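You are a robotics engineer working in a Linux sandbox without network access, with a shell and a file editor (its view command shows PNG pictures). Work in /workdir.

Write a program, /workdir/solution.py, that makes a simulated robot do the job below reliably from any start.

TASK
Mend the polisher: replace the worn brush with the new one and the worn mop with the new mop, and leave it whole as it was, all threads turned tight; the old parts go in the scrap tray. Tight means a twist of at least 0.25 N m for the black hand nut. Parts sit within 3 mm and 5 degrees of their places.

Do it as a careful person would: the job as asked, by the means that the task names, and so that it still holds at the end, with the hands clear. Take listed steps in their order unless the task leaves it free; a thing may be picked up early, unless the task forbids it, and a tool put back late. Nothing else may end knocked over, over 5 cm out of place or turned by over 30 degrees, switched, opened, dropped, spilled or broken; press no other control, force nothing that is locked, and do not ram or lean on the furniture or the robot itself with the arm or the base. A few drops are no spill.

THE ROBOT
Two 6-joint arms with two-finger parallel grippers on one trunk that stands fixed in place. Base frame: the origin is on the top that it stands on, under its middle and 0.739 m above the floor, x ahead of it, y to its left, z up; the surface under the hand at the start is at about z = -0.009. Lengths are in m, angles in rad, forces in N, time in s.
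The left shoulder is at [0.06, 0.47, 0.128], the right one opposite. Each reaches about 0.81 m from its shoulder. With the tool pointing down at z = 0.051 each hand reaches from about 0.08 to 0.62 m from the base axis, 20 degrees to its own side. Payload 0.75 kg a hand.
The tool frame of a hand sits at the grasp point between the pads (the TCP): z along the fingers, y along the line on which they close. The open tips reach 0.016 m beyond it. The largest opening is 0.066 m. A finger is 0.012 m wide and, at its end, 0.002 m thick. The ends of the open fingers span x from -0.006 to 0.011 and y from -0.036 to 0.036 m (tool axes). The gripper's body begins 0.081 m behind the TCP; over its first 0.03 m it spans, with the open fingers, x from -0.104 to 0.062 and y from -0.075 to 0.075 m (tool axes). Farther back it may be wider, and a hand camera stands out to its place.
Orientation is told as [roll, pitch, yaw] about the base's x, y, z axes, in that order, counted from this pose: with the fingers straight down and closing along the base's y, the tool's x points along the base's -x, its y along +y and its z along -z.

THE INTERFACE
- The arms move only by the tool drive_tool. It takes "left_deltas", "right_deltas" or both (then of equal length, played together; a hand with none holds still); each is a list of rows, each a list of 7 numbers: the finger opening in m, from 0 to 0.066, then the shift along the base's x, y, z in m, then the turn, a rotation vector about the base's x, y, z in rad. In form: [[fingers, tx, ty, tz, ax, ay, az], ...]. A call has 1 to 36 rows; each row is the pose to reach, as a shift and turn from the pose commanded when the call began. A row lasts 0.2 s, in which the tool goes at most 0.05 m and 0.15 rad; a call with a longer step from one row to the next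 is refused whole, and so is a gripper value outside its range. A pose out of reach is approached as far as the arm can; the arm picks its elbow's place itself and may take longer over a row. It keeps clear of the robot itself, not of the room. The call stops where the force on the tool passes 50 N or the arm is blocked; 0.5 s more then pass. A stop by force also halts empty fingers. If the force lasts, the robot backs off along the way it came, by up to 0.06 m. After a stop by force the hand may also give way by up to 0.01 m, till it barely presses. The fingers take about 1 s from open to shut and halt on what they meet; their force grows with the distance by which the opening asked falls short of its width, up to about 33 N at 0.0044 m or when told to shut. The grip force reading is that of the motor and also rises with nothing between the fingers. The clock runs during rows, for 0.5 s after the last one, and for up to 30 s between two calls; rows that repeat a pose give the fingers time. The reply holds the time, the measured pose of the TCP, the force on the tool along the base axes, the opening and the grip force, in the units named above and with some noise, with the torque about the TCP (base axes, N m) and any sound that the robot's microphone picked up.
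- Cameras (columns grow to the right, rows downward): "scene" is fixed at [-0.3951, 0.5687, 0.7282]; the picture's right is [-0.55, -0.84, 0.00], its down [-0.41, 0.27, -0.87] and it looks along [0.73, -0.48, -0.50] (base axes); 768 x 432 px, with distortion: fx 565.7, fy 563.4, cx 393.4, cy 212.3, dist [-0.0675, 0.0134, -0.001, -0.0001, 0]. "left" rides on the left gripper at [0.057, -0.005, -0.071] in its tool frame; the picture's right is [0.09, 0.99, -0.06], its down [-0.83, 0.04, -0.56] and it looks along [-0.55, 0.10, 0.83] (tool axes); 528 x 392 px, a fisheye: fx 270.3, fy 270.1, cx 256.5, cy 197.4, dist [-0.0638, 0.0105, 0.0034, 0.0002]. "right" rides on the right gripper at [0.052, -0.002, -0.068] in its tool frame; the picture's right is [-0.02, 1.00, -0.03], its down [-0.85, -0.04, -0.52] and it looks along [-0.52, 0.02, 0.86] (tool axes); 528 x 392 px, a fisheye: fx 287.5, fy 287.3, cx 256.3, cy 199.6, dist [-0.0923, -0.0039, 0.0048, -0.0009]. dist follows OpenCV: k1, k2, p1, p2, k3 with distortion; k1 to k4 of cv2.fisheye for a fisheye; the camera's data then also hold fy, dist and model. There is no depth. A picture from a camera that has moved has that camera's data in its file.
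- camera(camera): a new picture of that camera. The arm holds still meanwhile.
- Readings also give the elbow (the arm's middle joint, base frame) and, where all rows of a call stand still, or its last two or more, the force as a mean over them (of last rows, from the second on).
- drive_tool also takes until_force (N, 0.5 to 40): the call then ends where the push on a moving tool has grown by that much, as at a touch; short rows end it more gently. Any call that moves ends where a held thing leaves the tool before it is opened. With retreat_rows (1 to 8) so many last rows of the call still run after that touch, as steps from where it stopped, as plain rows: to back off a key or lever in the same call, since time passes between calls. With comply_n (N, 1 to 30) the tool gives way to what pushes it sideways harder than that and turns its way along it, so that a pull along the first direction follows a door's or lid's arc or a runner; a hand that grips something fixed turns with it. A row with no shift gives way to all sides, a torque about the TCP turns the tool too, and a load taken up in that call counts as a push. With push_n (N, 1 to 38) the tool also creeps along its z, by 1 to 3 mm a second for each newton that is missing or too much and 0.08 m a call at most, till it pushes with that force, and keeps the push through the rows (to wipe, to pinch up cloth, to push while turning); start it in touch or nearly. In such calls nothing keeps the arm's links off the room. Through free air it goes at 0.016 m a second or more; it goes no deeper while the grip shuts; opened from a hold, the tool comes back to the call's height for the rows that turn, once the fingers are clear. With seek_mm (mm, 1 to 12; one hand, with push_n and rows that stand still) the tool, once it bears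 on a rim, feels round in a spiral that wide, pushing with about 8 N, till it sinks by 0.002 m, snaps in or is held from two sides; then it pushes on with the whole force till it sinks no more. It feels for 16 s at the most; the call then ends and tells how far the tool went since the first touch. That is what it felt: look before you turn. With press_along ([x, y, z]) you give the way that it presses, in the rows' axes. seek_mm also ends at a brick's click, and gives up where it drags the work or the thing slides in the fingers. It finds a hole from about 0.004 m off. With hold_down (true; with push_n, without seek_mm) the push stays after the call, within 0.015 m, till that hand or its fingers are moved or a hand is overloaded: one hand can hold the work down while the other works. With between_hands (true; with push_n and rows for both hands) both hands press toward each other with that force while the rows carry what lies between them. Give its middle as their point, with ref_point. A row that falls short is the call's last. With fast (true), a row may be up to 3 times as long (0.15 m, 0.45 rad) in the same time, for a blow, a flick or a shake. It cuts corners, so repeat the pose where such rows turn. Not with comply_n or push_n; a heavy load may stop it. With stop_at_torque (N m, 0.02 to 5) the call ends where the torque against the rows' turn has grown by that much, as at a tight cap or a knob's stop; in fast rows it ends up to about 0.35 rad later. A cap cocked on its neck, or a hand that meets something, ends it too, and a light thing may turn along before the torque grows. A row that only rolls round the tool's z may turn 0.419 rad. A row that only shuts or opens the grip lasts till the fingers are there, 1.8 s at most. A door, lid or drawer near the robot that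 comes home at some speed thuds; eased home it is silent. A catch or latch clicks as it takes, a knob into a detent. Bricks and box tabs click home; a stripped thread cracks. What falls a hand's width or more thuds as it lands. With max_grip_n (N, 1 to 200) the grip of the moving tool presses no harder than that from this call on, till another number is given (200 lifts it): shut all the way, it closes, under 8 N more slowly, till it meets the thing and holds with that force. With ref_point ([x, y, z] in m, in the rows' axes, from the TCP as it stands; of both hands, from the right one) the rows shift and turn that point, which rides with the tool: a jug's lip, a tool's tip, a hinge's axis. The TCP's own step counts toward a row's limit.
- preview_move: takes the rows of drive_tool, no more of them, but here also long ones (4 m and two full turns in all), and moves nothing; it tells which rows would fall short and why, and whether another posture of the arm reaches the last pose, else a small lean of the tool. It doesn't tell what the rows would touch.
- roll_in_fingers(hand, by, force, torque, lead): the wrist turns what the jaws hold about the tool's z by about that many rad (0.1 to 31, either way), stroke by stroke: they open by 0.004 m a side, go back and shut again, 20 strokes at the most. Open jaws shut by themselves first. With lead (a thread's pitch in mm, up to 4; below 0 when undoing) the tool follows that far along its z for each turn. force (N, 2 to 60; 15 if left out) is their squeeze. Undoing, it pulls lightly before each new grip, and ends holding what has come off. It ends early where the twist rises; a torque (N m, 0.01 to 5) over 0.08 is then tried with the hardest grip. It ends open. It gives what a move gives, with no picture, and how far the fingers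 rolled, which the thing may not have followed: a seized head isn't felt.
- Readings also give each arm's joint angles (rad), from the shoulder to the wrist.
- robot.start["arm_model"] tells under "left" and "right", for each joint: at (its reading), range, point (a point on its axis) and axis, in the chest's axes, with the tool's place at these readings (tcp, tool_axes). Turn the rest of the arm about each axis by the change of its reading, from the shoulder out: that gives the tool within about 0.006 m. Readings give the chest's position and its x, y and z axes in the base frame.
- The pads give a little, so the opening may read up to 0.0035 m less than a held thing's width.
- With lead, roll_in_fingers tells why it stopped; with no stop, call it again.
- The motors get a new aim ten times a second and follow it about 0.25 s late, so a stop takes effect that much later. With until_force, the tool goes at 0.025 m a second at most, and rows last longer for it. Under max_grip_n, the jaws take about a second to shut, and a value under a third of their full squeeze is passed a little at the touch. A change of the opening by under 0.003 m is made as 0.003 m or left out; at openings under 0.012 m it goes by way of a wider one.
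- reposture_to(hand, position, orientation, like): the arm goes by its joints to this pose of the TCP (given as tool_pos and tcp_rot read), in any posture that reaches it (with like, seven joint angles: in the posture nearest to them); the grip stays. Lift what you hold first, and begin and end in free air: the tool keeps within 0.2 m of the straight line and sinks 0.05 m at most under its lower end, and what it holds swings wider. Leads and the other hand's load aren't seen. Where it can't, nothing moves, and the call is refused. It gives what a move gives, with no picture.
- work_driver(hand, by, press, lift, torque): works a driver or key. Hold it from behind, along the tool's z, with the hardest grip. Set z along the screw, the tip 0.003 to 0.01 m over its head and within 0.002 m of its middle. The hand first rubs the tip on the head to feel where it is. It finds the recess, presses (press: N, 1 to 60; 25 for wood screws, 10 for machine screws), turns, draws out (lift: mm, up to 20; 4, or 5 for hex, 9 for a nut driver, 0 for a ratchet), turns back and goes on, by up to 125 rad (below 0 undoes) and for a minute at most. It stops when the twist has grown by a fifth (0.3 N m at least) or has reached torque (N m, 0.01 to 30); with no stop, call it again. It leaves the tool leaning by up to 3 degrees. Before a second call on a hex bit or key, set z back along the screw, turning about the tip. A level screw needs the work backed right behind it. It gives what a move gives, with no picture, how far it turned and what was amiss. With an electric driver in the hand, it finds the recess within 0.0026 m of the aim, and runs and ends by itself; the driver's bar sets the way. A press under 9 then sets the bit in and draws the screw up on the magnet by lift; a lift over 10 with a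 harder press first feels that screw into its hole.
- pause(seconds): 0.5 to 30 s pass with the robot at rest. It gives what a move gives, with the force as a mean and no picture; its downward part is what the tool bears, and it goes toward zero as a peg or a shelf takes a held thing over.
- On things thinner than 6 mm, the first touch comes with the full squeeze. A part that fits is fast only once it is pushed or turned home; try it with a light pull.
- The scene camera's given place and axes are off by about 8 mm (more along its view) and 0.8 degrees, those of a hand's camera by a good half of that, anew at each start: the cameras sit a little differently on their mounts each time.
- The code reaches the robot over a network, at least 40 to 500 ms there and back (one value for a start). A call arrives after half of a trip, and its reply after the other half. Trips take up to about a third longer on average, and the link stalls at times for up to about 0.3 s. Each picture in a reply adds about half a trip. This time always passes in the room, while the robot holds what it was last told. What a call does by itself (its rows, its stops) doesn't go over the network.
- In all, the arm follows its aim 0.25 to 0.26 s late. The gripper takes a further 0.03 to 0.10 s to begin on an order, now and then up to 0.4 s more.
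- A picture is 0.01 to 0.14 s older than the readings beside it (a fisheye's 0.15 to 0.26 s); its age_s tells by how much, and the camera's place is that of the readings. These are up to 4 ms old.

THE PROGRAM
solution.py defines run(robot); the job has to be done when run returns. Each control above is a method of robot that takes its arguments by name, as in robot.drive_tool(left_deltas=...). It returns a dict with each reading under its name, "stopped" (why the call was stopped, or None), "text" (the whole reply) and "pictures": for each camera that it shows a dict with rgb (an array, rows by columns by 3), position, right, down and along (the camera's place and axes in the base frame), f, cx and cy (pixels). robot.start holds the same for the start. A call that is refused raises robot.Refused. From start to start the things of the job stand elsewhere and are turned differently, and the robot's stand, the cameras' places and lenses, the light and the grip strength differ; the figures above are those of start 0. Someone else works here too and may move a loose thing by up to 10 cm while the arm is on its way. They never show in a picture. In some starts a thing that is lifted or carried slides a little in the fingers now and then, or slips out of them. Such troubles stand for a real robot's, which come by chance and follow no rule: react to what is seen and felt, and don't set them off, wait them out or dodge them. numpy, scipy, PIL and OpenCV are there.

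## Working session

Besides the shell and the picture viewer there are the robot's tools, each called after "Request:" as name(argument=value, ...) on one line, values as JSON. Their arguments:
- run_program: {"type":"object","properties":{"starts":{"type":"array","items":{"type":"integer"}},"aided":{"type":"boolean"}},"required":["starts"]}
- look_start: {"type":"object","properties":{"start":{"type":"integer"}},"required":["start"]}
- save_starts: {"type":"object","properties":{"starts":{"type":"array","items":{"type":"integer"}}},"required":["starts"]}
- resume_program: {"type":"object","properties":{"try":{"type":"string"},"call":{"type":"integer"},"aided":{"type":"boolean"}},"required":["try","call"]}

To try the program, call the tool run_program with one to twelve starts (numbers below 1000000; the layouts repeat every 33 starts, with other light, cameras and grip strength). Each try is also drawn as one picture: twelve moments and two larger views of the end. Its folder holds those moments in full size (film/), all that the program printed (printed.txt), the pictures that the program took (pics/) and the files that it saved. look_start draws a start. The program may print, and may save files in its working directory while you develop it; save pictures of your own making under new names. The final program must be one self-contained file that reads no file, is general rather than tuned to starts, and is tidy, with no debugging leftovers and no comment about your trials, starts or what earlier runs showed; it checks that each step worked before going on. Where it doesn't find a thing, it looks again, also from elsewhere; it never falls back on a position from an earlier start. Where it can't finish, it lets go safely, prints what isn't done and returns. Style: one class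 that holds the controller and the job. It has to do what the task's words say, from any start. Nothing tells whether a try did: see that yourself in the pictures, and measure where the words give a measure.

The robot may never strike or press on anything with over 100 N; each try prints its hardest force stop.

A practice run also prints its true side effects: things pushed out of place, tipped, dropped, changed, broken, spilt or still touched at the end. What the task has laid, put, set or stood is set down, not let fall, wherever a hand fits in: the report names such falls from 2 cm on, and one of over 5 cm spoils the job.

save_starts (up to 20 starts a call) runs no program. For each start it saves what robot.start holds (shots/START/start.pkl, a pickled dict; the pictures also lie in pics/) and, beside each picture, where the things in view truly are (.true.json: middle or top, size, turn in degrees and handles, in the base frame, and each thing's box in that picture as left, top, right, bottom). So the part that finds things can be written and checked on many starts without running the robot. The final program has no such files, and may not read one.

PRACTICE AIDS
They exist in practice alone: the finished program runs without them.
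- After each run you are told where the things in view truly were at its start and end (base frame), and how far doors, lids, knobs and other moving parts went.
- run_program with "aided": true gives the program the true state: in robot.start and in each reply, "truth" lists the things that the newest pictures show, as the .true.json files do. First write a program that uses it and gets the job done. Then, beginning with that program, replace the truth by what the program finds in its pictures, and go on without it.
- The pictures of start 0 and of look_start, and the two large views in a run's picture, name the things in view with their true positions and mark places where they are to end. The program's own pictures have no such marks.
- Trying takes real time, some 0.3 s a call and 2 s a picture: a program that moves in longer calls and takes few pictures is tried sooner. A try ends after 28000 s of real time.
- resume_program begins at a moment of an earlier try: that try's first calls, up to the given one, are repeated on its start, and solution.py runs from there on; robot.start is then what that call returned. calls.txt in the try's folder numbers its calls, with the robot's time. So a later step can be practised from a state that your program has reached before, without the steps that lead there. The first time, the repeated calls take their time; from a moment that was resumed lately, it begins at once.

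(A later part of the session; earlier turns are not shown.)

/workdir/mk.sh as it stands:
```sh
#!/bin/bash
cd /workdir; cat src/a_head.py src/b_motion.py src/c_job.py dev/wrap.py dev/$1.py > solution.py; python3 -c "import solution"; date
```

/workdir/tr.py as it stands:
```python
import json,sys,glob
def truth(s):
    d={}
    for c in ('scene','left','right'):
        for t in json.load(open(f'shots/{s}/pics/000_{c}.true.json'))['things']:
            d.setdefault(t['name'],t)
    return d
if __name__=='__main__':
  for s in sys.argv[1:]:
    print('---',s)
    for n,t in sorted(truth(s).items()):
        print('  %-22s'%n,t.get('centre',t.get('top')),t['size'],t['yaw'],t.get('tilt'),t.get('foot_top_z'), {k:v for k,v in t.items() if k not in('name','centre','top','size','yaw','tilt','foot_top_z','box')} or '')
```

```bash
cd /workdir && cat src/b_motion.py
```

```text
class PolisherMender:
    """The arms' controller and the job. Poses are true ones, in the calibrated frame of their arm."""

    def __init__(self, robot):
        self.robot = robot
        self.left, self.right = self.new_arm("left", 0.3), self.new_arm("right", 0.0)
        self.spindle = np.array([0.0, 0, 0, 0, 0, 0, 0.975])
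        self.board = 0.0
        self.nut_rise = 0.0
        self.elbow = 0.0
        self.grip_angles = cycle(GRIP_ANGLES)
        self.mounted = [BLACK_BRUSH, WORN_BRUSH, WORN_MOP, FLANGE, NUT]
        self.places = {}
        self.tray = None

    @property
    def scale(self):
        return self.spindle[6]

    def height(self, part):
        return 1e-3 * self.scale * part.height

    # Readings and motion

    def new_arm(self, side, easy_lean):
        start = self.robot.start
        model, picture = start["arm_model"][side], start["pictures"][side]
        arm = SimpleNamespace(
            side=side, chest=np.array([0, 0, start["chest position"][2]]),
            axes=unit(np.array(model["axis"])[JOINTS]), points=np.array(model["point"])[JOINTS],
            limits=np.array(model["range"])[JOINTS],
            model_joints=np.array(model["at"])[JOINTS], model_tcp=np.array(model["tcp"]),
            model_axes=orthonormal(model["tool_axes"]), offsets=np.zeros(6),
            opening=WIDE_OPEN, easy_lean=easy_lean, trims=np.zeros((2, 6)), command_known=False, held=None)
        arm.shoulder = arm.points[1] + arm.chest
        arm.points[5] = arm.model_tcp
        arm.axes[5] = arm.model_axes[:, 2] * np.sign(arm.model_axes[:, 2] @ arm.axes[5])
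        self.read(arm, start)
        arm.command = arm.goal = arm.joints
        position, axes = self.pose(arm)
        arm.camera = SimpleNamespace(
            lens={key: picture[key] for key in ("f", "fy", "cx", "cy", "dist")},
            eye=axes.T @ (picture["position"] - position),
            axes=axes.T @ orthonormal([picture["right"], picture["down"], picture["along"]]))
        return arm

    @staticmethod
    def read(arm, reply):
        """Keeps the readings; the tool's pose sharpens the coarsely told joint angles."""
        joints = np.array(reply[f"{arm.side}_joint angles"])[JOINTS]
        axes = Rotation.from_euler("xyz", reply[f"{arm.side}_tcp_rot"]).as_matrix() @ FINGERS_DOWN
        at, rot, jacobian = forward(arm, joints, True)
        error = np.r_[reply[f"{arm.side}_tool_pos"] - at, turn_vector(axes @ rot.T)]
        weighted = jacobian.T * np.repeat([12.0, 1.0], 3)
        arm.joints = joints + np.linalg.solve(weighted @ jacobian + np.eye(6), weighted @ error)
        arm.gap = reply[f"{arm.side}_finger_gap"]
        arm.force = np.array(reply[f"{arm.side}_wrist_force"])
        arm.torque = np.array(reply[f"{arm.side}_ft_torque"])

    @staticmethod
    def pose(arm):
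        return forward(arm, arm.joints + arm.offsets)

    @staticmethod
    def heading(arm, point):
        return np.arctan2(point[1] - arm.shoulder[1], point[0] - arm.shoulder[0])

    def drive(self, arm, commands, **options):
        """Sends one row for each set of joint angles; tells whether a twist or a lost grip ended them."""
        commands = with_halfway_rows(arm, commands)
        for first in range(0, len(commands), 36):
            origin, axes = forward(arm, arm.command)
            poses = [forward(arm, joints) for joints in commands[first:first + 36]]
            rows = [[float(value) for value in (arm.opening, *(at - origin), *turn_vector(rot @ axes.T))]
                    for at, rot in poses]
            reply = self.robot.drive_tool(**{f"{arm.side}_deltas": rows}, **options)
            self.read(arm, reply)
            arm.command, stopped = commands[first + len(rows) - 1], reply["stopped"] or ""
            if "out of reach" in reply["text"]:
                stopped = f"the {arm.side} hand fell short of its aim"
            if stopped:
                self.forget_commands()
            if arm.held and (arm.gap < 0.015 or "left the tool" in stopped):
                part, arm.held = arm.held.part, None
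                self.places[part] = np.r_[self.pose(arm)[0][:2], self.board]
                raise RuntimeError(f"the {part.name} slipped out of the fingers")
            if "the torque grew" in stopped or "left the tool" in stopped:
                return True
            if stopped:
                raise RuntimeError(stopped)
        return False

    def forget_commands(self):
        """After a stop, both arms are commanded to stay about where they stand."""
        for arm in (self.left, self.right):
            arm.command = arm.joints + self.lead(arm, arm.joints, np.zeros(6))
            arm.goal, arm.command_known = arm.joints, False

    def command_pose(self, arm, position, axes):
        """Rows count from the commanded pose; where that isn't known, this commands one outright."""
        arm.command = inverse(arm, position, axes, arm.joints)
        self.read(arm, self.robot.reposture_to(
            hand=arm.side, position=position.tolist(), like=np.insert(arm.command, 2, 0).tolist(),
            orientation=Rotation.from_matrix(axes @ FINGERS_DOWN).as_euler("xyz").tolist()))
        arm.goal, arm.command_known = arm.joints, True

    def take_command(self, arm):
        if not arm.command_known:
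            self.command_pose(arm, *forward(arm, arm.joints + self.lead(arm, arm.joints, np.zeros(6))))

    @staticmethod
    def lead(arm, joints, way):
        """How far each joint's command has to lie ahead of it, for its sag and its friction."""
        position, axes = forward(arm, joints)
        load = np.hypot(*(position - WRIST_TO_TCP * axes[:, 2] - arm.shoulder)[:2])
        return load * SAG + way * (DEAD_BAND + load * LOAD_BAND) + np.where(way > 0, *arm.trims) * (way != 0)

    def follow(self, arm, path, learn=0.0, **options):
        """Runs through joint readings. In free air, a part of what they fall short by is learnt."""
        commands, turned_at, way = [], arm.goal, np.zeros(6)
        for joints in path:
            moved = joints - turned_at
            way = np.where(np.abs(moved) > LEAST_STEP, np.sign(moved), way)
            turned_at = np.where(moved * way > 0, joints, turned_at)
            commands.append(joints + np.where(way, self.lead(arm, joints, way), arm.command - arm.goal))
        arm.goal = path[-1]
        stopped = self.drive(arm, commands + commands[-1:], **options)
        if learn:
            learnt = learn * (arm.goal - arm.joints) * [way > 0, way < 0]
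            arm.trims, arm.goal = np.clip(arm.trims + learnt, -0.012, 0.012), arm.joints
        return stopped

    def route(self, arm, poses, pace=0.03, free=True):
        """Moves the tool in straight lines through these poses."""
        self.take_command(arm)
        path = [arm.goal + arm.offsets]
        start = forward(arm, path[0])
        poses = [(at, leaned(arm, at, rot, needed_lean(arm, at, rot))) for at, rot in in_steps(start, poses, pace)]
        for pose in in_steps(start, poses, pace):
            path.append(inverse(arm, *pose, path[-1]))
        self.follow(arm, np.array(path[1:]) - arm.offsets, 0.3 * free)

    def line(self, arm, position, axes, pace=0.03, free=True):
        self.route(arm, [(position, axes)], pace, free)

    def shift(self, arm, by, pace=0.01):
        """Moves the tool on where it may touch something; tells how far it stays behind."""
        position, axes = forward(arm, arm.goal + arm.offsets)
        self.line(arm, position + by, axes, pace, free=False)
        return (position + by - self.pose(arm)[0]) @ unit(by)

    def bear(self, arm, weight):
        """Bears down where the hand is: at 1 it is about to sink against its friction, at -1 to rise."""
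        arm.goal = arm.joints
        self.drive(arm, [arm.joints + self.lead(arm, arm.joints, weight * np.array([0, 1, 1, 0, 0, 0]))])

    def stir(self, arm):
        """Presses lightly to each side in turn, so that a part which is caught on an edge comes free."""
        angles = np.linspace(0, 2 * np.pi, 10)[:, None]
        offsets = 0.022 * (np.cos(angles) * np.eye(6)[0] + np.sin(angles) * np.eye(6)[4])
        self.drive(arm, [*(arm.command + offsets), arm.command])

    def roll(self, arm, angle, pace=0.39, **options):
        """Turns the wrist alone to this angle, clockwise as seen from above."""
        count = int(abs(angle - arm.goal[5]) / pace) + 1
        path = np.linspace(arm.goal, np.r_[arm.goal[:5], angle], count + 1)[1:]
        return self.follow(arm, path, **options)

    def lean_for(self, arm, point):
        """How far the fingers lean outward at this point: more where the arm is stretched."""
        lean = np.clip(2.5 * (np.hypot(*(point - arm.shoulder)[:2]) - 0.26), -0.25, arm.easy_lean)
        return lean + needed_lean(arm, point, tool_axes(self.heading(arm, point), lean), spare=True)

    def travel(self, arm, position, axes=None):
        """Goes up, across and down to a pose, round the polisher if that is in the way."""
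        if axes is None:
            axes = tool_axes(self.heading(arm, position), self.lean_for(arm, position))
        at, rot = self.pose(arm)
        length = np.linalg.norm((position - at)[:2])
        height = CARRY_HEIGHT if length > 0.04 else max(at[2], position[2])
        first, last = np.maximum(at, [-1, -1, height]), np.maximum(position, [-1, -1, height])
        part = np.clip((self.spindle[:2] - at[:2]) @ (position - at)[:2] / (length ** 2 + 1e-9), 0, 1)
        passing = first + part * (last - first)
        if self.near_polisher(at, 0.1) or self.near_polisher(position, 0.1):
            part = POLISHER_BERTH / max(length, POLISHER_BERTH)
            part = part if first[2] > last[2] else 1 - part
            passing = np.maximum(first + part * (last - first), [-1, -1, max(first[2], last[2])])
        elif 0 < part < 1 and passing[2] < self.spindle[2] + 0.03:
            passing[:2] = kept_off(passing[:2], self.spindle[:2], POLISHER_BERTH)
        between = turn(part * turn_vector(axes @ rot.T)) @ rot
        self.route(arm, [(first, rot), (passing, between), (last, axes), (position, axes)])

    def near_polisher(self, point, within):
        return np.linalg.norm(point[:2] - self.spindle[:2]) < within

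    def centre(self, arm, point, target, within):
        """Brings a point that rides with the tool over the target, by the two joints that stick least."""
        way = np.zeros(6)
        for _ in range(10):
            position, axes, jacobian = forward(arm, arm.joints + arm.offsets, True)
            error = (target - position - axes @ point)[:2]
            if np.linalg.norm(error) < within:
                break
            levers = jacobian[:3] + np.cross(jacobian[3:].T, axes @ point).T
            step = np.zeros(6)
            step[[0, 4]] = np.linalg.solve(levers[:2, [0, 4]], error)
            step[np.abs(step) * np.linalg.norm(levers, axis=0) < 0.7 * within] = 0
            before, way = way, np.where(step, np.sign(step), way)
            self.drive(arm, [arm.command + 0.8 * step + 0.7 * DEAD_BAND * (way - before)] * 2)
        arm.goal = arm.joints

    def set_fingers(self, arm, opening, force=FULL_GRIP):
        arm.opening, arm.held = min(opening, WIDE_OPEN), None
        self.drive(arm, [arm.command], max_grip_n=force)

    # Seeing

    def look(self, arm):
        rgb = np.ascontiguousarray(self.robot.camera(camera=arm.side)["pictures"][arm.side]["rgb"], np.uint8)
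        return self.place_view(arm, SimpleNamespace(rgb=rgb, tone=tone(rgb), lens=arm.camera.lens,
                                                    joints=arm.joints, gap=arm.gap))

    @staticmethod
    def place_view(arm, view):
        position, axes = forward(arm, view.joints + arm.offsets)
        view.eye, view.axes = position + axes @ arm.camera.eye, axes @ arm.camera.axes
        view.clear = unhidden(arm.camera, view.gap, view.rgb.shape[:2])
        view.field = edge_field(view.tone) * view.clear[..., None]
        return view

    def calibrate(self, arm, views):
        """Finds the joints' offsets and the camera's seat.

        They are those at which rays to the same spot meet and the fingers are where they are seen.
        """
        a, b, rays_a, rays_b, weight = matched_rays(views)
        told = arm.camera
        blend = np.mean([view.tone for view in views], 0)
        fingers = SimpleNamespace(tone=blend, clear=np.ones(blend.shape[:2], np.uint8), **vars(told))
        points, tangents = finger_edges(WIDE_OPEN)
        shifts = lattice(*[span(0.012, 0.0008)] * 3).reshape(-1, 3)
        x, y = edge_normals(fingers, points, tangents)[1].T
        field = sample(edge_field(blend / 2), project(fingers, points - shifts[:, None]))
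        shift = shifts[(field[..., 0] @ (x * x - y * y) + field[..., 1] @ (2 * x * y)).argmax()]
        pixels, normals = edge_normals(fingers, points - shift, tangents)
        beside, trust = nearest_edges(fingers, pixels, normals, 3)

        def unpack(values):
            return np.r_[0, values[:5]], SimpleNamespace(lens=told.lens, eye=told.eye + values[5:8],
                                                         axes=turn(values[8:]) @ told.axes)

        def misfit(values):
            offsets, camera = unpack(values)
            at, rot = map(np.array, zip(*(forward(arm, view.joints + offsets) for view in views)))
            eyes, axes = at + rot @ camera.eye, rot @ camera.axes
            first, second = np.einsum("nij,nj->ni", axes[a], rays_a), np.einsum("nij,nj->ni", axes[b], rays_b)
            plane, other = np.cross(eyes[a] - eyes[b], first), np.cross(eyes[a] - eyes[b], second)
            apart = (plane * second).sum(1) / np.sqrt((plane ** 2 + other ** 2).sum(1))
            off_finger = ((project(camera, points) - pixels) * normals).sum(1) - beside
            return np.r_[told.lens["f"] * weight * apart, trust * off_finger]

        doubt = np.r_[0.006, 0.006, [0.05] * 3, [0.004] * 3, [0.005] * 3]
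        values = np.r_[np.zeros(5), shift, np.zeros(3)]
        for slack in np.repeat([15, 5, 1.5, 0.7, 0.5], 4):
            error = misfit(values)
            slopes = np.array([misfit(values + nudge) - error for nudge in np.diag(1e-3 * doubt)]) * 1e3
            weighted = slopes / (slack + error ** 2 / slack) ** 2
            values = values - doubt * np.linalg.solve(weighted @ slopes.T + np.eye(11),
                                                      weighted @ error + values / doubt)
        if np.mean(np.abs(misfit(values)) < 0.7) < 0.25:
            raise RuntimeError(f"the {arm.side} arm's pictures don't agree with each other")
        arm.offsets, arm.camera = unpack(values)
        arm.limits = arm.limits + arm.offsets[:, None]
        return [self.place_view(arm, view) for view in views]
```

```bash
cd /workdir && sed -n 1,330p src/c_job.py
```

```text
    def calibrate_round(self, arm, point):
        """Calibrates the arm on pictures taken from all round a point; returns them."""
        heading, views = self.heading(arm, point), []
        for back, aside, above, lean, roll in [
                (0.15, 0, 0.12, 0.1, 0), (0.07, 0.07, 0.06, 0.2, -0.7), (0.03, 0.09, 0.09, 0.35, -1.2),
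                (0.06, 0.04, 0.12, 0.4, -0.6), (0.08, 0, 0.08, 0.5, 0), (0.04, -0.09, 0.08, 0.3, 1.2),
                (0.08, -0.08, 0.05, 0.2, 0.7), (0.13, 0, 0.02, 0.1, 0), (0.09, 0, -0.01, 0.55, 0),
                (0.05, 0, 0.055, 0.3, 0)]:
            spot = point + turn(heading * UP) @ [-back, aside, above]
            self.line(arm, spot, tool_axes(heading, max(lean, self.lean_for(arm, spot)), roll))
            views.append(self.look(arm))
        return self.calibrate(arm, views)

    def views_from(self, arm, spot):
        """Two pictures from one spot, with the camera swung to either side."""
        self.travel(arm, spot)
        arm.opening, views = WIDE_OPEN, []
        for angle in (-0.75, 0.75):
            self.roll(arm, angle)
            views.append(self.look(arm))
        self.roll(arm, 0)
        return views

    def find_polisher(self):
        """Roughly where the spindle's tip is, going by the polisher's green body."""
        arm = self.right
        ground = lattice(0.35 + span(0.25, 0.004), span(0.35, 0.004), [0.04])[:, :, 0]
        for spot in ([0.22, -0.22, 0.34], [0.25, -0.12, 0.36], [0.32, -0.25, 0.34]):
            self.travel(arm, np.array(spot), tool_axes(self.heading(arm, spot), 0.15))
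            colours, shown = plan_view(self.look(arm), ground)
            greenness = np.log(colours + 8) @ [-0.7, 1, -0.3]
            green = shown & (greenness > np.percentile(greenness[shown], 75) + 0.1)
            cover = cv2.GaussianBlur(green * 1.0, (0, 0), 10)
            if cover.max() > 0.25:
                body = green & (np.linalg.norm(ground - ground.reshape(-1, 3)[cover.argmax()], axis=2) < 0.15)
                return np.r_[np.percentile(ground[body][:, :2], [3, 97], axis=0).mean(0), 1e-3 * SPINDLE_HEIGHT]
        raise RuntimeError("the polisher isn't to be seen")

    def seat(self, part):
        """The state of a part that is on the spindle, or of the next one once it is there."""
        below = self.mounted[:self.mounted.index(part)] if part in self.mounted else self.mounted
        top = stack_top(below + [part]) + self.nut_rise * (part is NUT)
        return np.r_[on_part(self.spindle, top * UP), self.spindle[3:]]

    def adopt(self, *fits):
        """Takes the best of these fits of the stack for true; tells whether it is good enough for that."""
        fit = max(fits, key=lambda other: other.score)
        self.note('stack', fit.state[[0, 1, 2, 6]], [(len(f.parts), round(float(f.score), 2), round(float(getattr(f, 'nut', 0)), 2)) for f in fits], 'rise', 1e3 * (getattr(fit, 'nut_top', np.nan) - self.spindle[2]) / self.scale - 4.5)  #D
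        if fit.score > 0.25:
            self.mounted = fit.parts
            self.spindle = np.r_[fit.state[:2], self.spindle[2], fit.state[3:]]
            if NUT in fit.parts:
                self.nut_rise = 1e3 * (fit.nut_top - self.spindle[2]) / self.scale - stack_top(fit.parts)
        return fit.score > 0.25

    def on_spindle(self, part):
        """Looks afresh where the spindle is, and tells whether this part is the top one on it."""
        below = [other for other in self.mounted if other is not part]
        for across in (0.012, 0.12, 0.012, 0.06, 0.012):
            views = self.views_from(self.right, self.spindle[:3] + 0.045 * UP)
            found = self.adopt(*(fit_stack(parts, self.spindle, views, across, 0.002)
                                 for parts in (below, below + [part])))
            if found and across < 0.02:
                return part in self.mounted
            if not found and across > 0.1:
                self.spindle[:2] = self.find_polisher()[:2]
        raise RuntimeError("the spindle doesn't look as it should")

    def survey(self):
        for arm in (self.left, self.right):
            self.command_pose(arm, *self.rest_pose(arm))
        self.spindle[:3] = self.find_polisher()
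        views = self.calibrate_round(self.right, self.spindle[:3])
        rough = fit_stack(self.mounted, self.spindle, views, 0.05, 0.026, 0.03)
        fit = max((fit_stack(self.mounted, np.r_[rough.state[:6], scale], views, 0.004, 0.008, 0.03)
                   for scale in rough.state[6] + span(0.04, 0.02)), key=lambda other: other.score)
        if not self.adopt(fit):
            raise RuntimeError("the polisher's spindle isn't to be seen")
        self.spindle = fit.state
        self.board = self.spindle[2] - 1e-3 * self.scale * SPINDLE_HEIGHT
        self.rest(self.right)
        self.calibrate_round(self.left, np.array([0.33, 0.22, 0.2]))
        self.rest(self.left)

    def rest_pose(self, arm):
        spot = np.array([0.3, 0.8 * arm.shoulder[1], 0.3])
        return spot, tool_axes(self.heading(arm, spot))

    def rest(self, arm):
        self.travel(arm, *self.rest_pose(arm))

    def fit_lying(self, part, views, near, across):
        """The state of a part that lies upright near a point and how well it fits, if the pictures show it."""
        state = np.r_[near[:2], self.board + self.height(part), 0, 0, 0, self.scale]
        state = best_shift(part, state, views, across, 0.009, 0.003)
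        tilts = [(0, 0)] + [0.17 * np.array([np.cos(way), np.sin(way)]) for way in np.arange(6) * np.pi / 3]
        fits = [best_shift(part, np.r_[state[:3], tilt, 0, self.scale], views, 0.003, 0.003, 0.0015) for tilt in tilts]
        state = max(fits, key=lambda fit: agreement(part, fit, views)[0])
        state = refine(part, state, views, [0.005, 0.005, 0.005, 0.1, 0.1, 0.5, 0])
        if np.hypot(*state[3:5]) * part.radius < 3:
            state = refine(part, state * [1, 1, 1, 0, 0, 1, 1], views, [0.005, 0.005, 0.005, 0, 0, 0.5, 0], (3, 2, 2))
        score = agreement(part, state, views)[0]
        self.note('lying' if across > .02 else 'twin', part.name, state[:5], round(score, 2), colouring(part, state, views), self.robot.truth.get(NAMES[part.name]))  #D
        return (state, score) if score > 0.3 and colouring(part, state, views)[0] > part.tint else (None, 0.0)

    def close_in(self, arm, part, near):
        """Looks for a part from close by, at a point and round about; its look-alike doesn't count."""
        twin = next(other for pair in LOOK_ALIKES if part in pair for other in pair if other is not part)
        for _ in range(3):
            if not self.reaches(arm, near):
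                break
            spot = kept_off(kept_off(near[:2], self.spindle[:2], 0.14), np.zeros(2), TRUNK_BERTH)
            views = self.views_from(arm, np.r_[spot, self.board + 0.06 + self.height(part)])
            state, score = self.fit_lying(part, views, near, 0.025)
            if score and score > self.fit_lying(twin, views, state, 0.015)[1]:
                self.places[part] = state[:3] - self.height(part) * UP
                return state
            before, (near, score) = near, self.fit_lying(part, views, near, 0.13)
            if score and np.linalg.norm(near[:2] - before[:2]) < 0.01:
                break
        return None

    def find_lying(self, arm, part):
        """Looks for a part on the table: where it was last, or else from higher up."""
        side, state = np.sign(arm.shoulder[1]), self.close_in(arm, part, self.places.get(part))
        for x, y in [(0.27, 0.31), (0.18, 0.17), (0.33, 0.38), (0.35, 0.24)]:
            if state is None:
                views = self.views_from(arm, np.array([x, side * y, 0.25]))
                near = self.fit_lying(part, views, np.array([x + 0.06, side * (y - 0.06)]), 0.27)[0]
                state = self.close_in(arm, part, near)
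        return state

    def reaches(self, arm, point):
        """Whether a point is known, on the clear table, near enough for this arm and not behind the polisher."""
        if point is None or point[0] > CLEAR_DEPTH or self.near_polisher(point, 0.08):
            return False
        way, to_spindle = point[:2] - arm.shoulder[:2], self.spindle[:2] - arm.shoulder[:2]
        behind = self.near_polisher(arm.shoulder[:2] + way * min(1, to_spindle @ way / (way @ way)), 0.07)
        return bool(np.linalg.norm(way) < 0.63 and not behind)

    def fit_tray(self, views, least):
        """Finds the red tray's middle and the direction of its length; tells whether the pictures show it."""
        ground = lattice(0.33 + span(0.33, 0.003), -0.33 + span(0.3, 0.003), [self.board + 0.025])[:, :, 0]
        red, other = False, False
        for view in views:
            colours, shown = plan_view(view, ground)
            red, other = red | shown & (redness(colours) > 0.7), other | shown
        evidence, window, fits = np.where(red, 1.0, -0.4 * other), lattice(*[span(0.15, 0.003)] * 2), []
        for angle in np.radians(np.arange(-90, 90, 3)):
            along = np.array([np.cos(angle), np.sin(angle)])
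            inside = np.all(np.abs(window @ [along * [1, -1], along[::-1]]) < TRAY_SIZE / 2, axis=2)
            score = cv2.filter2D(evidence, -1, inside / inside.sum(), borderType=cv2.BORDER_CONSTANT)
            if self.tray:
                off = np.linalg.norm(ground[..., :2] - self.tray[0], axis=2)
                off += 0.1 * np.linalg.norm(along - self.tray[1])
                score -= 3 * np.minimum(off, 0.01) + 0.1 * off
            fits.append((score.max(), ground.reshape(-1, 3)[score.argmax(), :2], along))
        score, *tray = max(fits, key=lambda fit: fit[0])
        self.note('tray', score, tray, self.robot.truth.get('scrap tray')); cv2.imwrite(f'tray{self.robot.n}.png', (evidence * 127 + 127).astype(np.uint8))  #D
        found = score > least
        self.tray = tray if found else self.tray
        return found

    def find_tray(self):
        for spot in ([0.29, -0.34, 0.27], [0.35, -0.32, 0.3], [0.25, -0.28, 0.32]):
            if self.fit_tray(self.views_from(self.right, np.array(spot)), 0.3 if self.tray else 0.55):
                return
        raise RuntimeError("the scrap tray isn't to be seen")

    def tray_spot(self, part):
        """Each worn part has one half of the tray."""
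        middle, along = self.tray
        return np.r_[middle + (0.052 if part is WORN_MOP else -0.052) * along, self.board + 0.004]

    def room_on_table(self, ground, views, radius):
        """For each point of a grid: the room left round a disc that stands there, and whether it is on the board."""
        edges = np.max([crispness(view, ground) for view in views], 0)
        beside = ground - self.spindle[:3]
        lines = (beside @ [1, slope, 0] + 0.16 + off for slope in span(0.2, 0.02) for off in span(0.04, 0.002))
        on_board = max(lines, key=lambda line: edges[np.abs(line) < 0.003].clip(0, 0.1).mean())
        bare = (edges >= 0) & ((edges < 0.04) | (np.abs(on_board) < 0.012))
        self.bare = np.dstack([bare * 255, bare * 255 * (np.abs(on_board) > .002), (edges >= 0) * 255]).astype(np.uint8)  #D
        room = 0.002 * cv2.distanceTransform(np.pad(bare, 1).astype(np.uint8), cv2.DIST_L2, 5)[1:-1, 1:-1] - radius
        return np.minimum(room, np.maximum(on_board - 0.012, -on_board - radius)), on_board > 0

    def free_spot(self, arm, wish, radius):
        """A flat, bare spot near the wished one, in good reach and clear of the trunk and the polisher."""
        ground = lattice(0.15 + span(0.15, 0.002), span(0.24, 0.002) - 0.04, [self.board - 0.005])[:, :, 0]
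        to_wish, to_trunk, to_spindle, to_right, to_own = (
            np.linalg.norm(ground[..., :2] - point[:2], axis=2)
            for point in (wish, (0, 0), self.spindle, self.right.shoulder, arm.shoulder))
        handy = (to_trunk > TRUNK_BERTH) & (to_spindle > 0.165) & (to_right > 0.28)
        handy &= np.maximum(to_right, to_own) < 0.58
        views = []
        for ahead, aside in [(0.03, 0.05), (0.01, 0.11), (0.04, 0.0)]:
            views += self.views_from(arm, np.r_[wish, 0.18] + [ahead, aside * np.sign(arm.shoulder[1]), 0])
            room, on_board = self.room_on_table(ground, views, radius)
            room[~handy] = -1
            best = (np.minimum(room, 0.018) + 0.4 * np.minimum(to_trunk, 0.15) - 0.1 * to_wish + (room > 0)).argmax()
            self.note('spot', ground.reshape(-1, 3)[best], room.flat[best], on_board.flat[best]); self.bare[..., 2] *= handy; cv2.circle(self.bare, tuple(map(int, np.unravel_index(best, room.shape)[::-1])), int(radius / .002), (0, 160, 0), 1); cv2.imwrite(f'bare{self.robot.n}.png', self.bare)  #D
            if room.flat[best] > 0:
                return np.r_[ground.reshape(-1, 3)[best, :2], self.board - BOARD_THICKNESS * ~on_board.flat[best]]
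        raise RuntimeError("there is no free place on the table")

    # Handling parts

    def grip_pose(self, part, state, heading, lean):
        """The tool's pose with the fingers round a part's top tier, as deep as they go."""
        axis = part_axes(state)[:, 2]
        axes = turn_onto(UP, axis) @ tool_axes(heading, lean)
        waist = -0.5e-3 * self.scale * part.tiers[0][1]
        depth = self.height(NUT) - 0.002 if part is NUT else 2 * waist
        beyond = (depth - waist - TIP_HALF_WIDTH * abs(np.sin(lean))) / np.cos(lean)
        return state[:3] - waist * axis - axes @ (FINGER_TIP - beyond * UP), axes

    def hits_stack(self, position, axes):
        """Whether the hand's body would meet the spindle or the discs on it."""
        discs = circle(NEW_MOP.radius, stack_top(self.mounted[:3]) - 12)[0]
        points = (on_part(self.spindle, np.r_[discs, np.outer(np.arange(0, -90, -10), UP)]) - position) @ axes
        return np.any(np.all((HAND_BODY[0] < points) & (points < HAND_BODY[1]), axis=1))

    def reach_down(self, arm, position, axes, point, within, above=0.018):
        """Comes down to just above a pose, keeping one point of the tool over its place there."""
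        riding = axes.T @ (point - position)
        self.line(arm, position + above * UP, axes, 0.006)
        self.centre(arm, riding, point, 2 * within)
        self.shift(arm, (position[2] + 0.003 - self.pose(arm)[0][2]) * UP, 0.005)
        self.centre(arm, riding, point, within)

    def grasp(self, arm, part, state, lean):
        poses = [self.grip_pose(part, state, self.heading(arm, state) + swing, lean)
                 for swing in sorted(span(2.4, 0.3), key=abs)]
        position, axes = min(poses, key=lambda pose: self.hits_stack(*pose) + abs(needed_lean(arm, *pose, spare=True)))
        if self.hits_stack(position, axes):
            raise RuntimeError(f"the {part.name} lies too near the polisher")
        width = 2e-3 * self.scale * part.tiers[0][0]
        arm.opening = width + (0.009 if part is FLANGE else 0.014)
        self.travel(arm, position + 0.03 * UP, axes)
        self.reach_down(arm, position, axes, state[:3], 0.001)
        for _ in range(3):
            too_high = self.pose(arm)[0][2] - position[2]
            if too_high > 0.0007:
                self.shift(arm, -min(too_high + 0.0005, 0.004) * UP)
        self.show(arm, 'grasp', (position, axes), NAMES[part.name])  #D
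        if self.pose(arm)[0][2] > position[2] + 0.004:
            raise RuntimeError(f"the fingers don't get down round the {part.name}")
        self.set_fingers(arm, 0)
        if abs(arm.gap + 0.002 - width) > 0.0035:
            raise RuntimeError(f"the fingers didn't get the {part.name}")
        self.hold(arm, part, state)

    def hold(self, arm, part, state):
        """Notes where in the hand a part is: its top, and its axes with y along the fingers' closing."""
        position, axes = self.pose(arm)
        axis = unit(axes.T @ part_axes(state)[:, 2] * [1, 0, 1])
        arm.held = SimpleNamespace(part=part, top=axes.T @ (state[:3] - position) * [1, 0, 1],
                                   axes=np.c_[np.cross([0, 1, 0], axis), [0, 1, 0], axis])

    @staticmethod
    def in_hand_view(arm, held, view):
        """The picture with its camera placed in the frame of a held part."""
        return SimpleNamespace(**{**vars(view), "eye": held.axes.T @ (arm.camera.eye - held.top),
                                  "axes": held.axes.T @ arm.camera.axes})

    def check_grip(self, arm):
        """Looks how the held part sits in the fingers now; returns the picture with the part left out."""
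        held, view = arm.held, self.look(arm)
        close = self.in_hand_view(arm, held, view)
        shifts = lattice(span(0.005, 0.0007), [0], span(0.012, 0.0007)).reshape(-1, 3)
        fits = []
        for turned in range(1 + (held.part is NUT)):
            state = np.r_[np.zeros(5), np.pi / 6 * turned, self.scale]
            state[:3] = shifts[agreement(held.part, state, [close], shifts).argmax()]
            fits.append(refine(held.part, state, [close], [0.002, 0.0003, 0.003, 0, 0, 0.3, 0], (3, 3, 2, 2)))
        state = max(fits, key=lambda fit: agreement(held.part, fit, [close])[0])
        self.note('inhand', held.part.name, (state[:6] * 1e3).round(1), agreement(held.part, state, [close]), self.robot.truth.get(NAMES[held.part.name]))  #D
        if agreement(held.part, state, [close])[0] < 0.2:
            raise RuntimeError(f"the {held.part.name} doesn't sit right in the fingers")
        held.top = held.top + held.axes @ state[:3]
        rim = project(close, on_part(state, 1.1 * outline(held.part, state, close)[0]))
        cv2.fillConvexPoly(view.clear, cv2.convexHull(rim.astype(np.int32)), 0)
        return view

    def foot(self, arm):
        """The middle of the held part's underside, in tool axes."""
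        return arm.held.top - self.height(arm.held.part) * arm.held.axes[:, 2]

    def foot_level(self, arm):
        position, axes = self.pose(arm)
        return position[2] + axes[2] @ self.foot(arm)

    def upright_pose(self, arm, foot):
        """The tool's pose at which the held part stands upright on this point."""
        for swing in np.arange(0, 2, 0.25):
            axes = turn((self.heading(arm, foot) + swing) * UP) @ arm.held.axes.T
            position = foot - axes @ self.foot(arm)
            if needed_lean(arm, position + 0.04 * UP, axes, spare=True) >= 0:
                break
        return position, axes

    def lower(self, arm, level):
        """Lowers the held part till it bears on something; tells how far above the level that is."""
        first = above = self.foot_level(arm) - level
        halts = 0
        while above > -0.015 and halts < (1 if above < 0.002 or arm.force[2] > 20 else 3):
            step = 0.004 if first - above < 0.025 else np.clip(above, 0.004, 0.01)
            if halts and 0.01 < self.spindle[2] - self.foot_level(arm) < 0.1:
                self.stir(arm)
            self.shift(arm, -step * UP, 0.004)
            before, above = above, self.foot_level(arm) - level
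            halts = halts + 1 if before - above < 0.35 * step else 0
            self.show(arm, f'lower {above * 1e3:.1f} {((self.pose(arm)[0] + self.pose(arm)[1] @ self.foot(arm) - self.spindle[:3])[:2] * 1e3).round(1)}', None, NAMES[arm.held.part.name])  #D
        return above

    def draw_up(self, arm, level):
        """Lifts the held part straight up till its foot is at this level."""
        position, axes = self.pose(arm)
        way = max(level - self.foot_level(arm), 0.008)
        arm.goal = arm.joints
        for lift in np.linspace(0.008, way, int(way / 0.03) + 2):
            self.line(arm, position + lift * UP, axes, 0.008, free=False)
            self.show(arm, 'up', (position + lift * UP, axes), NAMES[arm.held.part.name])  #D
            if self.pose(arm)[0][2] < position[2] + lift - 0.012:
                raise RuntimeError(f"the {arm.held.part.name} sticks on the spindle")

    def shake_off(self, arm, held):
        """Raises the open hand a little and wiggles it while the part that it held still clings to a finger."""
        level, arm.goal = self.pose(arm)[0][2], arm.joints
        self.shift(arm, 0.012 * UP)
        for _ in range(12):
```

```bash
cd /workdir && sed -n 331,650p src/c_job.py
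```

```text
            views = [self.in_hand_view(arm, held, self.look(arm))]
            fits = [best_shift(held.part, np.r_[0, 0, -0.008, tilt, 0, 0, self.scale], views, 0.01, 0.011, 0.0016)
                    for tilt in span(0.16, 0.08)]
            state = max(fits, key=lambda fit: agreement(held.part, fit, views)[0])
            self.note('released', held.part.name, (state[:4] * 1e3).round(1), 'risen', round(1e3 * (self.pose(arm)[0][2] - level), 1), agreement(held.part, state, views), self.robot.truth.get(NAMES[held.part.name]))  #D
            if state[2] < (level - self.pose(arm)[0][2]) / 2 or abs(state[1]) < 0.003:
                break
            self.follow(arm, arm.goal + np.outer([0.14, 0, -0.14, 0] * 3, np.eye(6)[5]))

    def let_go(self, arm):
        """Eases the pressure, opens the fingers a little and draws the hand straight up into the clear."""
        held = arm.held
        self.bear(arm, 0.6 if held and held.part is NUT else -0.2)
        self.set_fingers(arm, max(arm.gap, 0.025) + 0.014)
        if held:
            self.shake_off(arm, held)
        position, axes = self.pose(arm)
        clear = self.spindle[2] + 0.045 if self.near_polisher(position, 0.06) else self.board + 0.07
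        self.line(arm, np.maximum(position + 0.01 * UP, [-1, -1, clear]), axes, 0.015)

    def set_down(self, arm, spot):
        """Carries the held part to a spot and lowers it till it stands."""
        part = arm.held.part
        self.travel(arm, *self.upright_pose(arm, spot + 0.02 * UP))
        self.line(arm, *self.upright_pose(arm, spot + 0.007 * UP), 0.007)
        self.lower(arm, spot[2])
        self.places[part] = spot
        self.let_go(arm)

    def carry_to_tray(self, part):
        """Carries a worn part over its spot in the tray, following the tray if that was moved."""
        arm, views = self.right, []
        for _ in range(3):
            spot = self.tray_spot(part)
            self.travel(arm, *self.upright_pose(arm, spot + 0.1 * UP))
            views.append(self.check_grip(arm))
            self.fit_tray(views, 0.0)
            if np.linalg.norm(self.tray_spot(part) - spot) < 0.008:
                break
        return spot

    def lift(self, arm, part, state, lean):
        """Grasps a lying part and looks, just above the table, whether it sits well."""
        self.grasp(arm, part, state, lean)
        self.shift(arm, 0.012 * UP)
        self.check_grip(arm)

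    def hand_over(self, part):
        """The left hand fetches a part and stands it where the right hand reaches it."""
        arm = self.left
        self.rest(self.right)
        spot = self.free_spot(arm, HANDOVER, 1e-3 * self.scale * part.radius)
        state = self.find_lying(arm, part)
        if state is None:
            raise RuntimeError(f"the {part.name} isn't to be seen lying upright")
        self.lift(arm, part, state, self.lean_for(arm, state[:3]))
        self.set_down(arm, spot)
        self.rest(arm)
        self.check('handed')  #D

    def pick_up(self, part):
        """Takes a lying part into the right hand, with the lean that it needs over the spindle."""
        arm = self.right
        state = self.find_lying(arm, part) if self.reaches(arm, self.places.get(part)) else None
        if state is None:
            self.hand_over(part)
            self.on_spindle(part)
            state = self.find_lying(arm, part)
        if state is None:
            raise RuntimeError(f"the {part.name} isn't where the left hand stood it")
        self.lift(arm, part, state, max(self.spindle_lean(part), self.lean_for(arm, state[:3])))

    def spindle_lean(self, part):
        return self.lean_for(self.right, self.spindle[:3] + (self.height(part) + 0.022) * UP)

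    def slide_on(self, part):
        """Slides the held part over the spindle's tip and down to its seat."""
        arm, tip, self.nut_rise = self.right, self.spindle[:3], OFF_THE_THREAD
        seat = self.seat(part)[2] - self.height(part)
        self.travel(arm, *self.upright_pose(arm, tip + 0.022 * UP))
        self.check('over spindle')  #D
        for tries, aside in enumerate([(0, 0), (0, 0), (1, 0), (-1, 0), (0, 1), (0, -1)]):
            self.check_grip(arm)
            aim = tip + 0.0012 * np.r_[aside, 0]
            self.reach_down(arm, *self.upright_pose(arm, aim), aim, 0.0006 if part is NUT else 0.0008, 0.008)
            if -0.008 < self.lower(arm, seat) < min(0.006, tip[2] - seat - 0.0027 + 0.0002 * tries):
                self.mounted = self.mounted + [part]
                return self.let_go(arm)
            self.draw_up(arm, tip[2] + 0.02)
        raise RuntimeError(f"the {part.name} doesn't go down the spindle")

    # The nut

    def over_nut(self):
        """Puts the open fingers round the nut; tells how long a stroke they can make without cocking it."""
        arm, spot = self.right, self.spindle[:3] + 0.012 * UP
        lean = self.lean_for(arm, spot)
        axes = tool_axes(self.heading(arm, spot), lean)
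        arm.opening = NUT_OPENING
        self.travel(arm, spot + 0.025 * UP, axes)
        self.reach_down(arm, spot - 0.003 * UP, axes, self.spindle[:3], 0.001)
        self.elbow = arm.joints[2]
        self.look_at_nut()
        return min(2.4, 0.22 / max(lean, 0.01))

    def look_at_nut(self):
        """Looks where the nut is and how high it stands on its thread."""
        self.roll(self.right, 0)
        views, stacks = [self.look(self.right)], (self.mounted, self.mounted[:-1])
        found = self.adopt(*(fit_stack(parts, self.spindle, views, 0.008, 0) for parts in stacks))
        if not found or NUT not in self.mounted:
            raise RuntimeError("the nut isn't on the spindle")

    def raise_hand(self, by):
        """Raises the hand at the nut by the shoulder alone, so that the elbow keeps its bend."""
        arm = self.right
        step = by / forward(arm, arm.joints, True)[2][2, 1] * np.eye(6)[1]
        arm.goal = np.r_[arm.joints[:2], self.elbow, arm.joints[3:]] + step
        way = np.sign(step) * (abs(by) > 0.002)
        self.drive(arm, [arm.goal + self.lead(arm, arm.goal, pushing * way) for pushing in (1, 1, 1, 1, 0)])

    def grip_nut(self, angle, force=FULL_GRIP, beside=FINGER_TIP[0]):
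        """Grips the nut with the wrist at this angle, so far beside the wrist's axis toward the pads' middle."""
        arm, head = self.right, on_part(self.seat(NUT), -6.5 * UP)
        level = head[2] + 0.0075
        self.roll(arm, angle)
        for _ in range(4):
            self.raise_hand(level - self.pose(arm)[0][2])
            position, axes = self.pose(arm)
            self.centre(arm, np.array([beside, 0, (head - position) @ axes[:, 2]]), head, 0.001)
            if abs(level - self.pose(arm)[0][2]) < 0.003:
                break
        self.set_fingers(arm, 0, force)

    def release_nut(self):
        arm = self.right
        if arm.command_known:
            self.bear(arm, 0.2)
        self.set_fingers(arm, NUT_OPENING)
        self.take_command(arm)
        self.look_at_nut()

    def twist(self):
        """The clockwise torque with which the right wrist bears on the nut."""
        return -self.right.torque @ forward(self.right, self.right.joints)[1][:, 2]

    def stroke(self, length, force=LIGHT_GRIP, weight=0.0, **options):
        """Grips the nut and turns it clockwise by about this angle; tells whether it met a stop."""
        arm = self.right
        self.grip_nut(-length / 2, force, FINGER_TIP[0] / 2)
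        if weight:
            self.bear(arm, weight)
        stopped = self.roll(arm, length / 2, **options)  #D
        self.show(arm, f'stroke {length:.2f} twist {self.twist():.2f} q6 {arm.joints[5]:.2f} rise {self.nut_rise:.1f} pol {self.robot.truth.get("shoe polisher", {}).get("yaw")}', None, 'black hand nut')  #D
        return stopped  #D
        return self.roll(arm, length / 2, **options)

    def lifts_off(self):
        """Pulls lightly at the gripped nut; tells whether it comes."""
        arm = self.right
        self.set_fingers(arm, 0)
        self.hold(arm, NUT, self.seat(NUT))
        level = self.pose(arm)[0][2]
        self.raise_hand(0.011)
        self.note('pull', 1e3 * (self.pose(arm)[0][2] - level), self.robot.truth.get('black hand nut'), self.robot.truth.get('worn mop'))  #D
        return self.pose(arm)[0][2] > level + 0.003

    def unscrew_nut(self):
        """Undoes the nut and ends holding it. Bearing down at first keeps the polisher from turning along."""
        short, lowest = self.over_nut(), np.inf
        for _ in range(60):
            lowest = min(lowest, self.nut_rise)
            if self.nut_rise < min(lowest + 0.6, 1.5):
                self.stroke(-0.45, FULL_GRIP, 3.0, pace=0.1)
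                self.release_nut()
            threaded = 2 * np.pi * (SURELY_THREADED - self.nut_rise) / THREAD_PITCH
            self.stroke(-np.clip(threaded, short, FULL_STROKE))
            if threaded - short < -np.pi and self.lifts_off():
                return
            self.release_nut()
        raise RuntimeError("the nut doesn't come off")

    def tighten_nut(self):
        """Turns the nut on in small steps with the middle of the pads; tells the twist that it reached.

        Each grip starts at another angle, since the pads can slide off the nut's corners.
        """
        arm, twists = self.right, [0.0]
        self.grip_nut(next(self.grip_angles))
        self.bear(arm, 3.0)
        while len(twists) < 15 and np.mean(twists[-2:]) < TIGHT_TWIST:
            self.roll(arm, arm.goal[5] + 0.02)
            twists.append(self.twist())
            self.show(arm, f'tighten twist {self.twist():.2f} q6 {arm.joints[5]:.3f} lag {arm.command[5] - arm.joints[5]:.3f} pol {self.robot.truth.get("shoe polisher", {}).get("yaw")}', None, 'black hand nut')  #D
        self.release_nut()
        return np.convolve(twists, [0.5, 0.5]).max()

    def run_nut_down(self):
        """Starts the nut on its thread and turns it with a light grip, at last slowly, till it sits firmly."""
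        short, rises, stopped = self.over_nut(), [np.inf, np.inf], False
        self.check('at nut')  #D
        for _ in range(60):
            rises.append(self.nut_rise)
            if rises[-1] < 1.5 and (stopped or rises[-1] > rises[-3] - 0.4) and self.tighten_nut() > SEATED_TWIST:
                return
            if rises[-1] > max(rises[2] - 1.2, SURELY_THREADED):
                if stopped:
                    self.stroke(-short, weight=1.0)
                    self.release_nut()
                length, weight, pace = short, 1.3, 0.2
            elif rises[-1] > 2.3:
                length, weight, pace = FULL_STROKE, 0.0, 0.39
            else:
                length, weight, pace = 2.7, 0.0, 0.08
            stopped = self.stroke(length, weight=weight, pace=pace, stop_at_torque=0.15)
            self.release_nut()
        raise RuntimeError("the nut doesn't run down its thread")

    # The job

    def remove(self, part):
        """Takes the top part off the spindle: a worn one into the tray, another one to the table."""
        arm = self.right
        if part in PARKING:
            spot = self.free_spot(arm, PARKING[part], 0.025)
        else:
            self.find_tray()
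            spot = self.tray_spot(part)
        if self.on_spindle(part):
            self.places[part] = spot
            if part is NUT:
                self.unscrew_nut()
            else:
                self.grasp(arm, part, self.seat(part), self.spindle_lean(part))
            self.draw_up(arm, self.spindle[2] + 0.014)
            self.mounted = self.mounted[:-1]
        else:
            self.pick_up(part)
        if part not in PARKING:
            spot = self.carry_to_tray(part)
        self.set_down(arm, spot)
        state = self.find_lying(arm, part)
        if state is None or np.linalg.norm(state[:2] - spot[:2]) > 0.025:
            raise RuntimeError(f"the {part.name} doesn't lie where it was put")

    def mount(self, part):
        """Puts a part on the spindle."""
        if part not in self.mounted:
            self.pick_up(part)
            self.slide_on(part)
        if not self.on_spindle(part):
            raise RuntimeError(f"the {part.name} isn't on the spindle")

    def fasten(self, nut):
        self.mount(nut)
        self.run_nut_down()
        if not any(self.tighten_nut() > least for least in (FIRM_TWIST, FIRM_TWIST, LEAST_TWIST, LEAST_TWIST)):
            raise RuntimeError("the nut doesn't get tight")
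        self.let_go(self.right)
        if not self.on_spindle(nut) or self.nut_rise > 2:
            raise RuntimeError("the nut doesn't sit on the flange")

    def free_hands(self):
        """Stands whatever a hand holds in a safe place, and takes both hands clear."""
        for arm in (self.left, self.right):
            part = arm.held.part if arm.held else None
            if part is None or part in self.mounted:
                if part:
                    self.lower(arm, self.seat(part)[2] - self.height(part))
                self.let_go(arm)
            else:
                if self.near_polisher(self.pose(arm)[0], 0.06):
                    self.draw_up(arm, self.spindle[2] + 0.014)
                self.set_down(arm, self.places[part])
            self.rest(arm)

    def attempt(self, step, *parts):
        """Does a step, starting it afresh after any trouble; tells whether it worked in the end."""
        for tries in range(MOST_TRIES + 1):
            try:
                if tries:
                    self.free_hands()
                    if tries == MOST_TRIES:
                        break
                    for part in parts:
                        self.on_spindle(part)
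                step(*parts)
                self.check(f'{step.__name__} {[part.name for part in parts]}')  #D
                return True
            except (RuntimeError, ValueError, self.robot.Refused) as trouble:
                print(f"Trouble: {trouble}.")
                if isinstance(trouble, self.robot.Refused):
                    self.forget_commands()
                self.note('TROUBLE', trouble); _tb.print_exc(file=self.robot.out); self.check('trouble')  #D
        return False

    def mend(self):
        steps = [(self.survey, (), "find the polisher")]
        steps += [(self.remove, (part,), f"take the {part.name} off") for part in (NUT, FLANGE)]
        steps += [(self.remove, (part,), f"put the {part.name} in the tray") for part in (WORN_MOP, WORN_BRUSH)]
        steps += [(self.mount, (part,), f"put the {part.name} on") for part in (NEW_BRUSH, NEW_MOP, FLANGE)]
        steps += [(self.fasten, (NUT,), "screw the hand nut on tight")]
        undone, stuck = [], False
        for step, parts, words in steps:
            if stuck or not self.attempt(step, *parts):
                undone.append(words)
                stuck = stuck or step != self.remove or parts[0] in self.mounted
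        if not stuck:
            self.attempt(self.free_hands)
        print("Not done: " + "; ".join(undone) + "." if undone else "The polisher is mended.")


def run(robot):
    PolisherMender(robot).mend()
```

```bash
cd /workdir && ./mk.sh x7 && (timeout 250 python3 dev/mock.py 17 29 2>&1 | tail -30)
```

```text
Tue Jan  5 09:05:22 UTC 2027
The polisher is mended.
17 t 1014 pics 136 elbow -0.494 on: ['flange', 'hand nut', 'new brush', 'new mop'] rise 0.0 cpu 37
The polisher is mended.
29 t 961 pics 132 elbow -0.489 on: ['flange', 'hand nut', 'new brush', 'new mop'] rise 0.0 cpu 36
```

```bash
cd /workdir && cat mk.sh && cat dev/x7.py && ls dev && ls runs | tail -12
```

```text
#!/bin/bash
cd /workdir; cat src/a_head.py src/b_motion.py src/c_job.py dev/wrap.py dev/$1.py > solution.py; python3 -c "import solution"; date
def experiment(m):
    m.mend()
an1.py
an2.py
an3.py
an4.py
an5.py
an6.py
an7.py
ba.py
base.py
calls.py
cs.py
e1.py
e2.py
e3.py
ed.py
fing.py
fs.py
gap.py
geo.py
ih.py
ik.py
inh.py
jc.py
jit.py
jt.py
ln.py
lo.py
ly.py
mock.py
mont.py
mv.py
nt.sh
nu.py
ov.py
q.py
raw.py
sizes.py
sl.py
sm.py
so.py
st.py
sv.py
sx.py
tw.sh
twin.py
vis0.py
wrap.py
x1.py
x10.py
x2.py
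x3.py
x4.py
x5.py
x6.py
x7.py
x8.py
x9.py
yaw.py
zj.py
031_start56
031_start59
031_start62
031_start63
032_start48
032_start65
032_start66
032_start67
032_start83
032_start89
032_start95
032_start96
```

```bash
cd /workdir && (timeout 280 python3 dev/mock.py 4 15 23 30 2>&1 | tail -30); cat dev/wrap.py
```

```text
The polisher is mended.
4 t 932 pics 129 elbow -0.492 on: ['flange', 'hand nut', 'new brush', 'new mop'] rise 0.0 cpu 35
The polisher is mended.
15 t 951 pics 131 elbow -0.491 on: ['flange', 'hand nut', 'new brush', 'new mop'] rise 0.0 cpu 35
The polisher is mended.
23 t 984 pics 136 elbow -0.489 on: ['flange', 'hand nut', 'new brush', 'new mop'] rise 0.0 cpu 48
The polisher is mended.
30 t 856 pics 123 elbow -0.489 on: ['flange', 'hand nut', 'new brush', 'new mop'] rise 0.0 cpu 34


import time as _tm, pickle as _pk, os as _os, sys as _sys, traceback as _tb
np.set_printoptions(precision=4, suppress=True, linewidth=200)
NAMES={'hand nut':'black hand nut','flange':'steel flange','new mop':'new mop','worn mop':'worn mop','new brush':'new brush','worn brush':'worn brush'}
class _Spy:
    def __init__(s, robot, n=0):
        s.r=robot; s.start=robot.start; s.Refused=robot.Refused; s.n=n; s.log=[]; s.truth={}; s.t=0; s.out=open('notes.txt','w'); s.last={}; s.eat(robot.start)
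    def eat(s,rep):
        for t in rep.get('truth') or []: s.truth[t['name']]=t
        s.t=rep.get('t',s.t); s.last.update(rep)
    def __getattr__(s,name):
        def call(**kw):
            rep=getattr(s.r,name)(**kw); s.n+=1; s.eat(rep)
            f=_sys._getframe(1); st=[]
            while f and len(st)<8: st.append(f.f_code.co_name); f=f.f_back
            s.log.append((s.n,name,kw,{k:v for k,v in rep.items() if k!='pictures'},st))
            if rep.get('stopped'): print(s.n,s.t,'STOP',rep['stopped'],st[:6],file=s.out,flush=True)
            return rep
        return call
class _P(_pk.Pickler):
    def persistent_id(s,o): return o.name if isinstance(o,Shape) else None
class _U(_pk.Unpickler):
    def persistent_load(s,n): return [v for v in globals().values() if isinstance(v,Shape) and v.name==n][0]
def load(f): return _U(open(f,'rb')).load()
class Dev(PolisherMender):
    def note(s,*a): print(s.robot.n,s.robot.t,*[(x['centre'],x['foot_top_z'],x['yaw'],x['tilt']) if isinstance(x,dict) else x for x in a],file=s.robot.out,flush=True)
    def show(s,arm,tag='',goal=None,thing=None):
        p,R=s.pose(arm); t=s.robot.truth.get(thing)
        s.note(tag,'p',p,*(('e',((p-goal[0])*1e3).round(1),np.degrees(turn_vector(R@goal[1].T)).round(1)) if goal else ()),'F',arm.force,'T',arm.torque,'gap',arm.gap,*((t['centre'],t['foot_top_z'],t['yaw'],t['tilt']) if t else ()))
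    def look(s,arm):
        v=super().look(arm); v.n=s.robot.n; v.side=arm.side; v.truth=dict(s.robot.truth); v.by=[f.name for f in _tb.extract_stack()[-6:-1]]; v.mounted=list(s.mounted); v.spindle=s.spindle; v.held=arm.held and SimpleNamespace(**vars(arm.held)); _VIEWS.append({k:x for k,x in vars(v).items() if k not in('tone','field','clear')}); return v
    def follow(s,arm,path,free=0,**k):
        q0=arm.joints; r=super().follow(arm,path,free,**k); _MOVES.append((s.robot.n,arm.side,free,arm.command_known,q0,path[-1],arm.joints,arm.command,np.sign(path[-1]-(path[-2] if len(path)>1 else q0))*(np.abs(path[-1]-(path[-3] if len(path)>2 else q0))>.008),arm.trims)); return r
    def check(s,name):
        _P(open(f'ck_{s.robot.n}.pkl','wb')).dump({k:v for k,v in vars(s).items() if k!='robot'}); s.note('CHECKPOINT',name,_tm.strftime('%X'))
_VIEWS=[]; _MOVES=[]
def run(robot):
    if RESUME:
        m=Dev.__new__(Dev); vars(m).update(load(f'/workdir/runs/{RESUME[0]}/ck_{RESUME[1]}.pkl')); m.robot=_Spy(robot,RESUME[1])
    else: m=Dev(_Spy(robot))
    try: experiment(m)
    except Exception: _tb.print_exc(limit=-3,file=_sys.stdout); _tb.print_exc(file=m.robot.out)
    finally:
        _P(open('log.pkl','wb')).dump(dict(log=m.robot.log,views=_VIEWS,moves=_MOVES,state={k:v for k,v in vars(m).items() if k!='robot'})); m.robot.out.flush()
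RESUME=None
```

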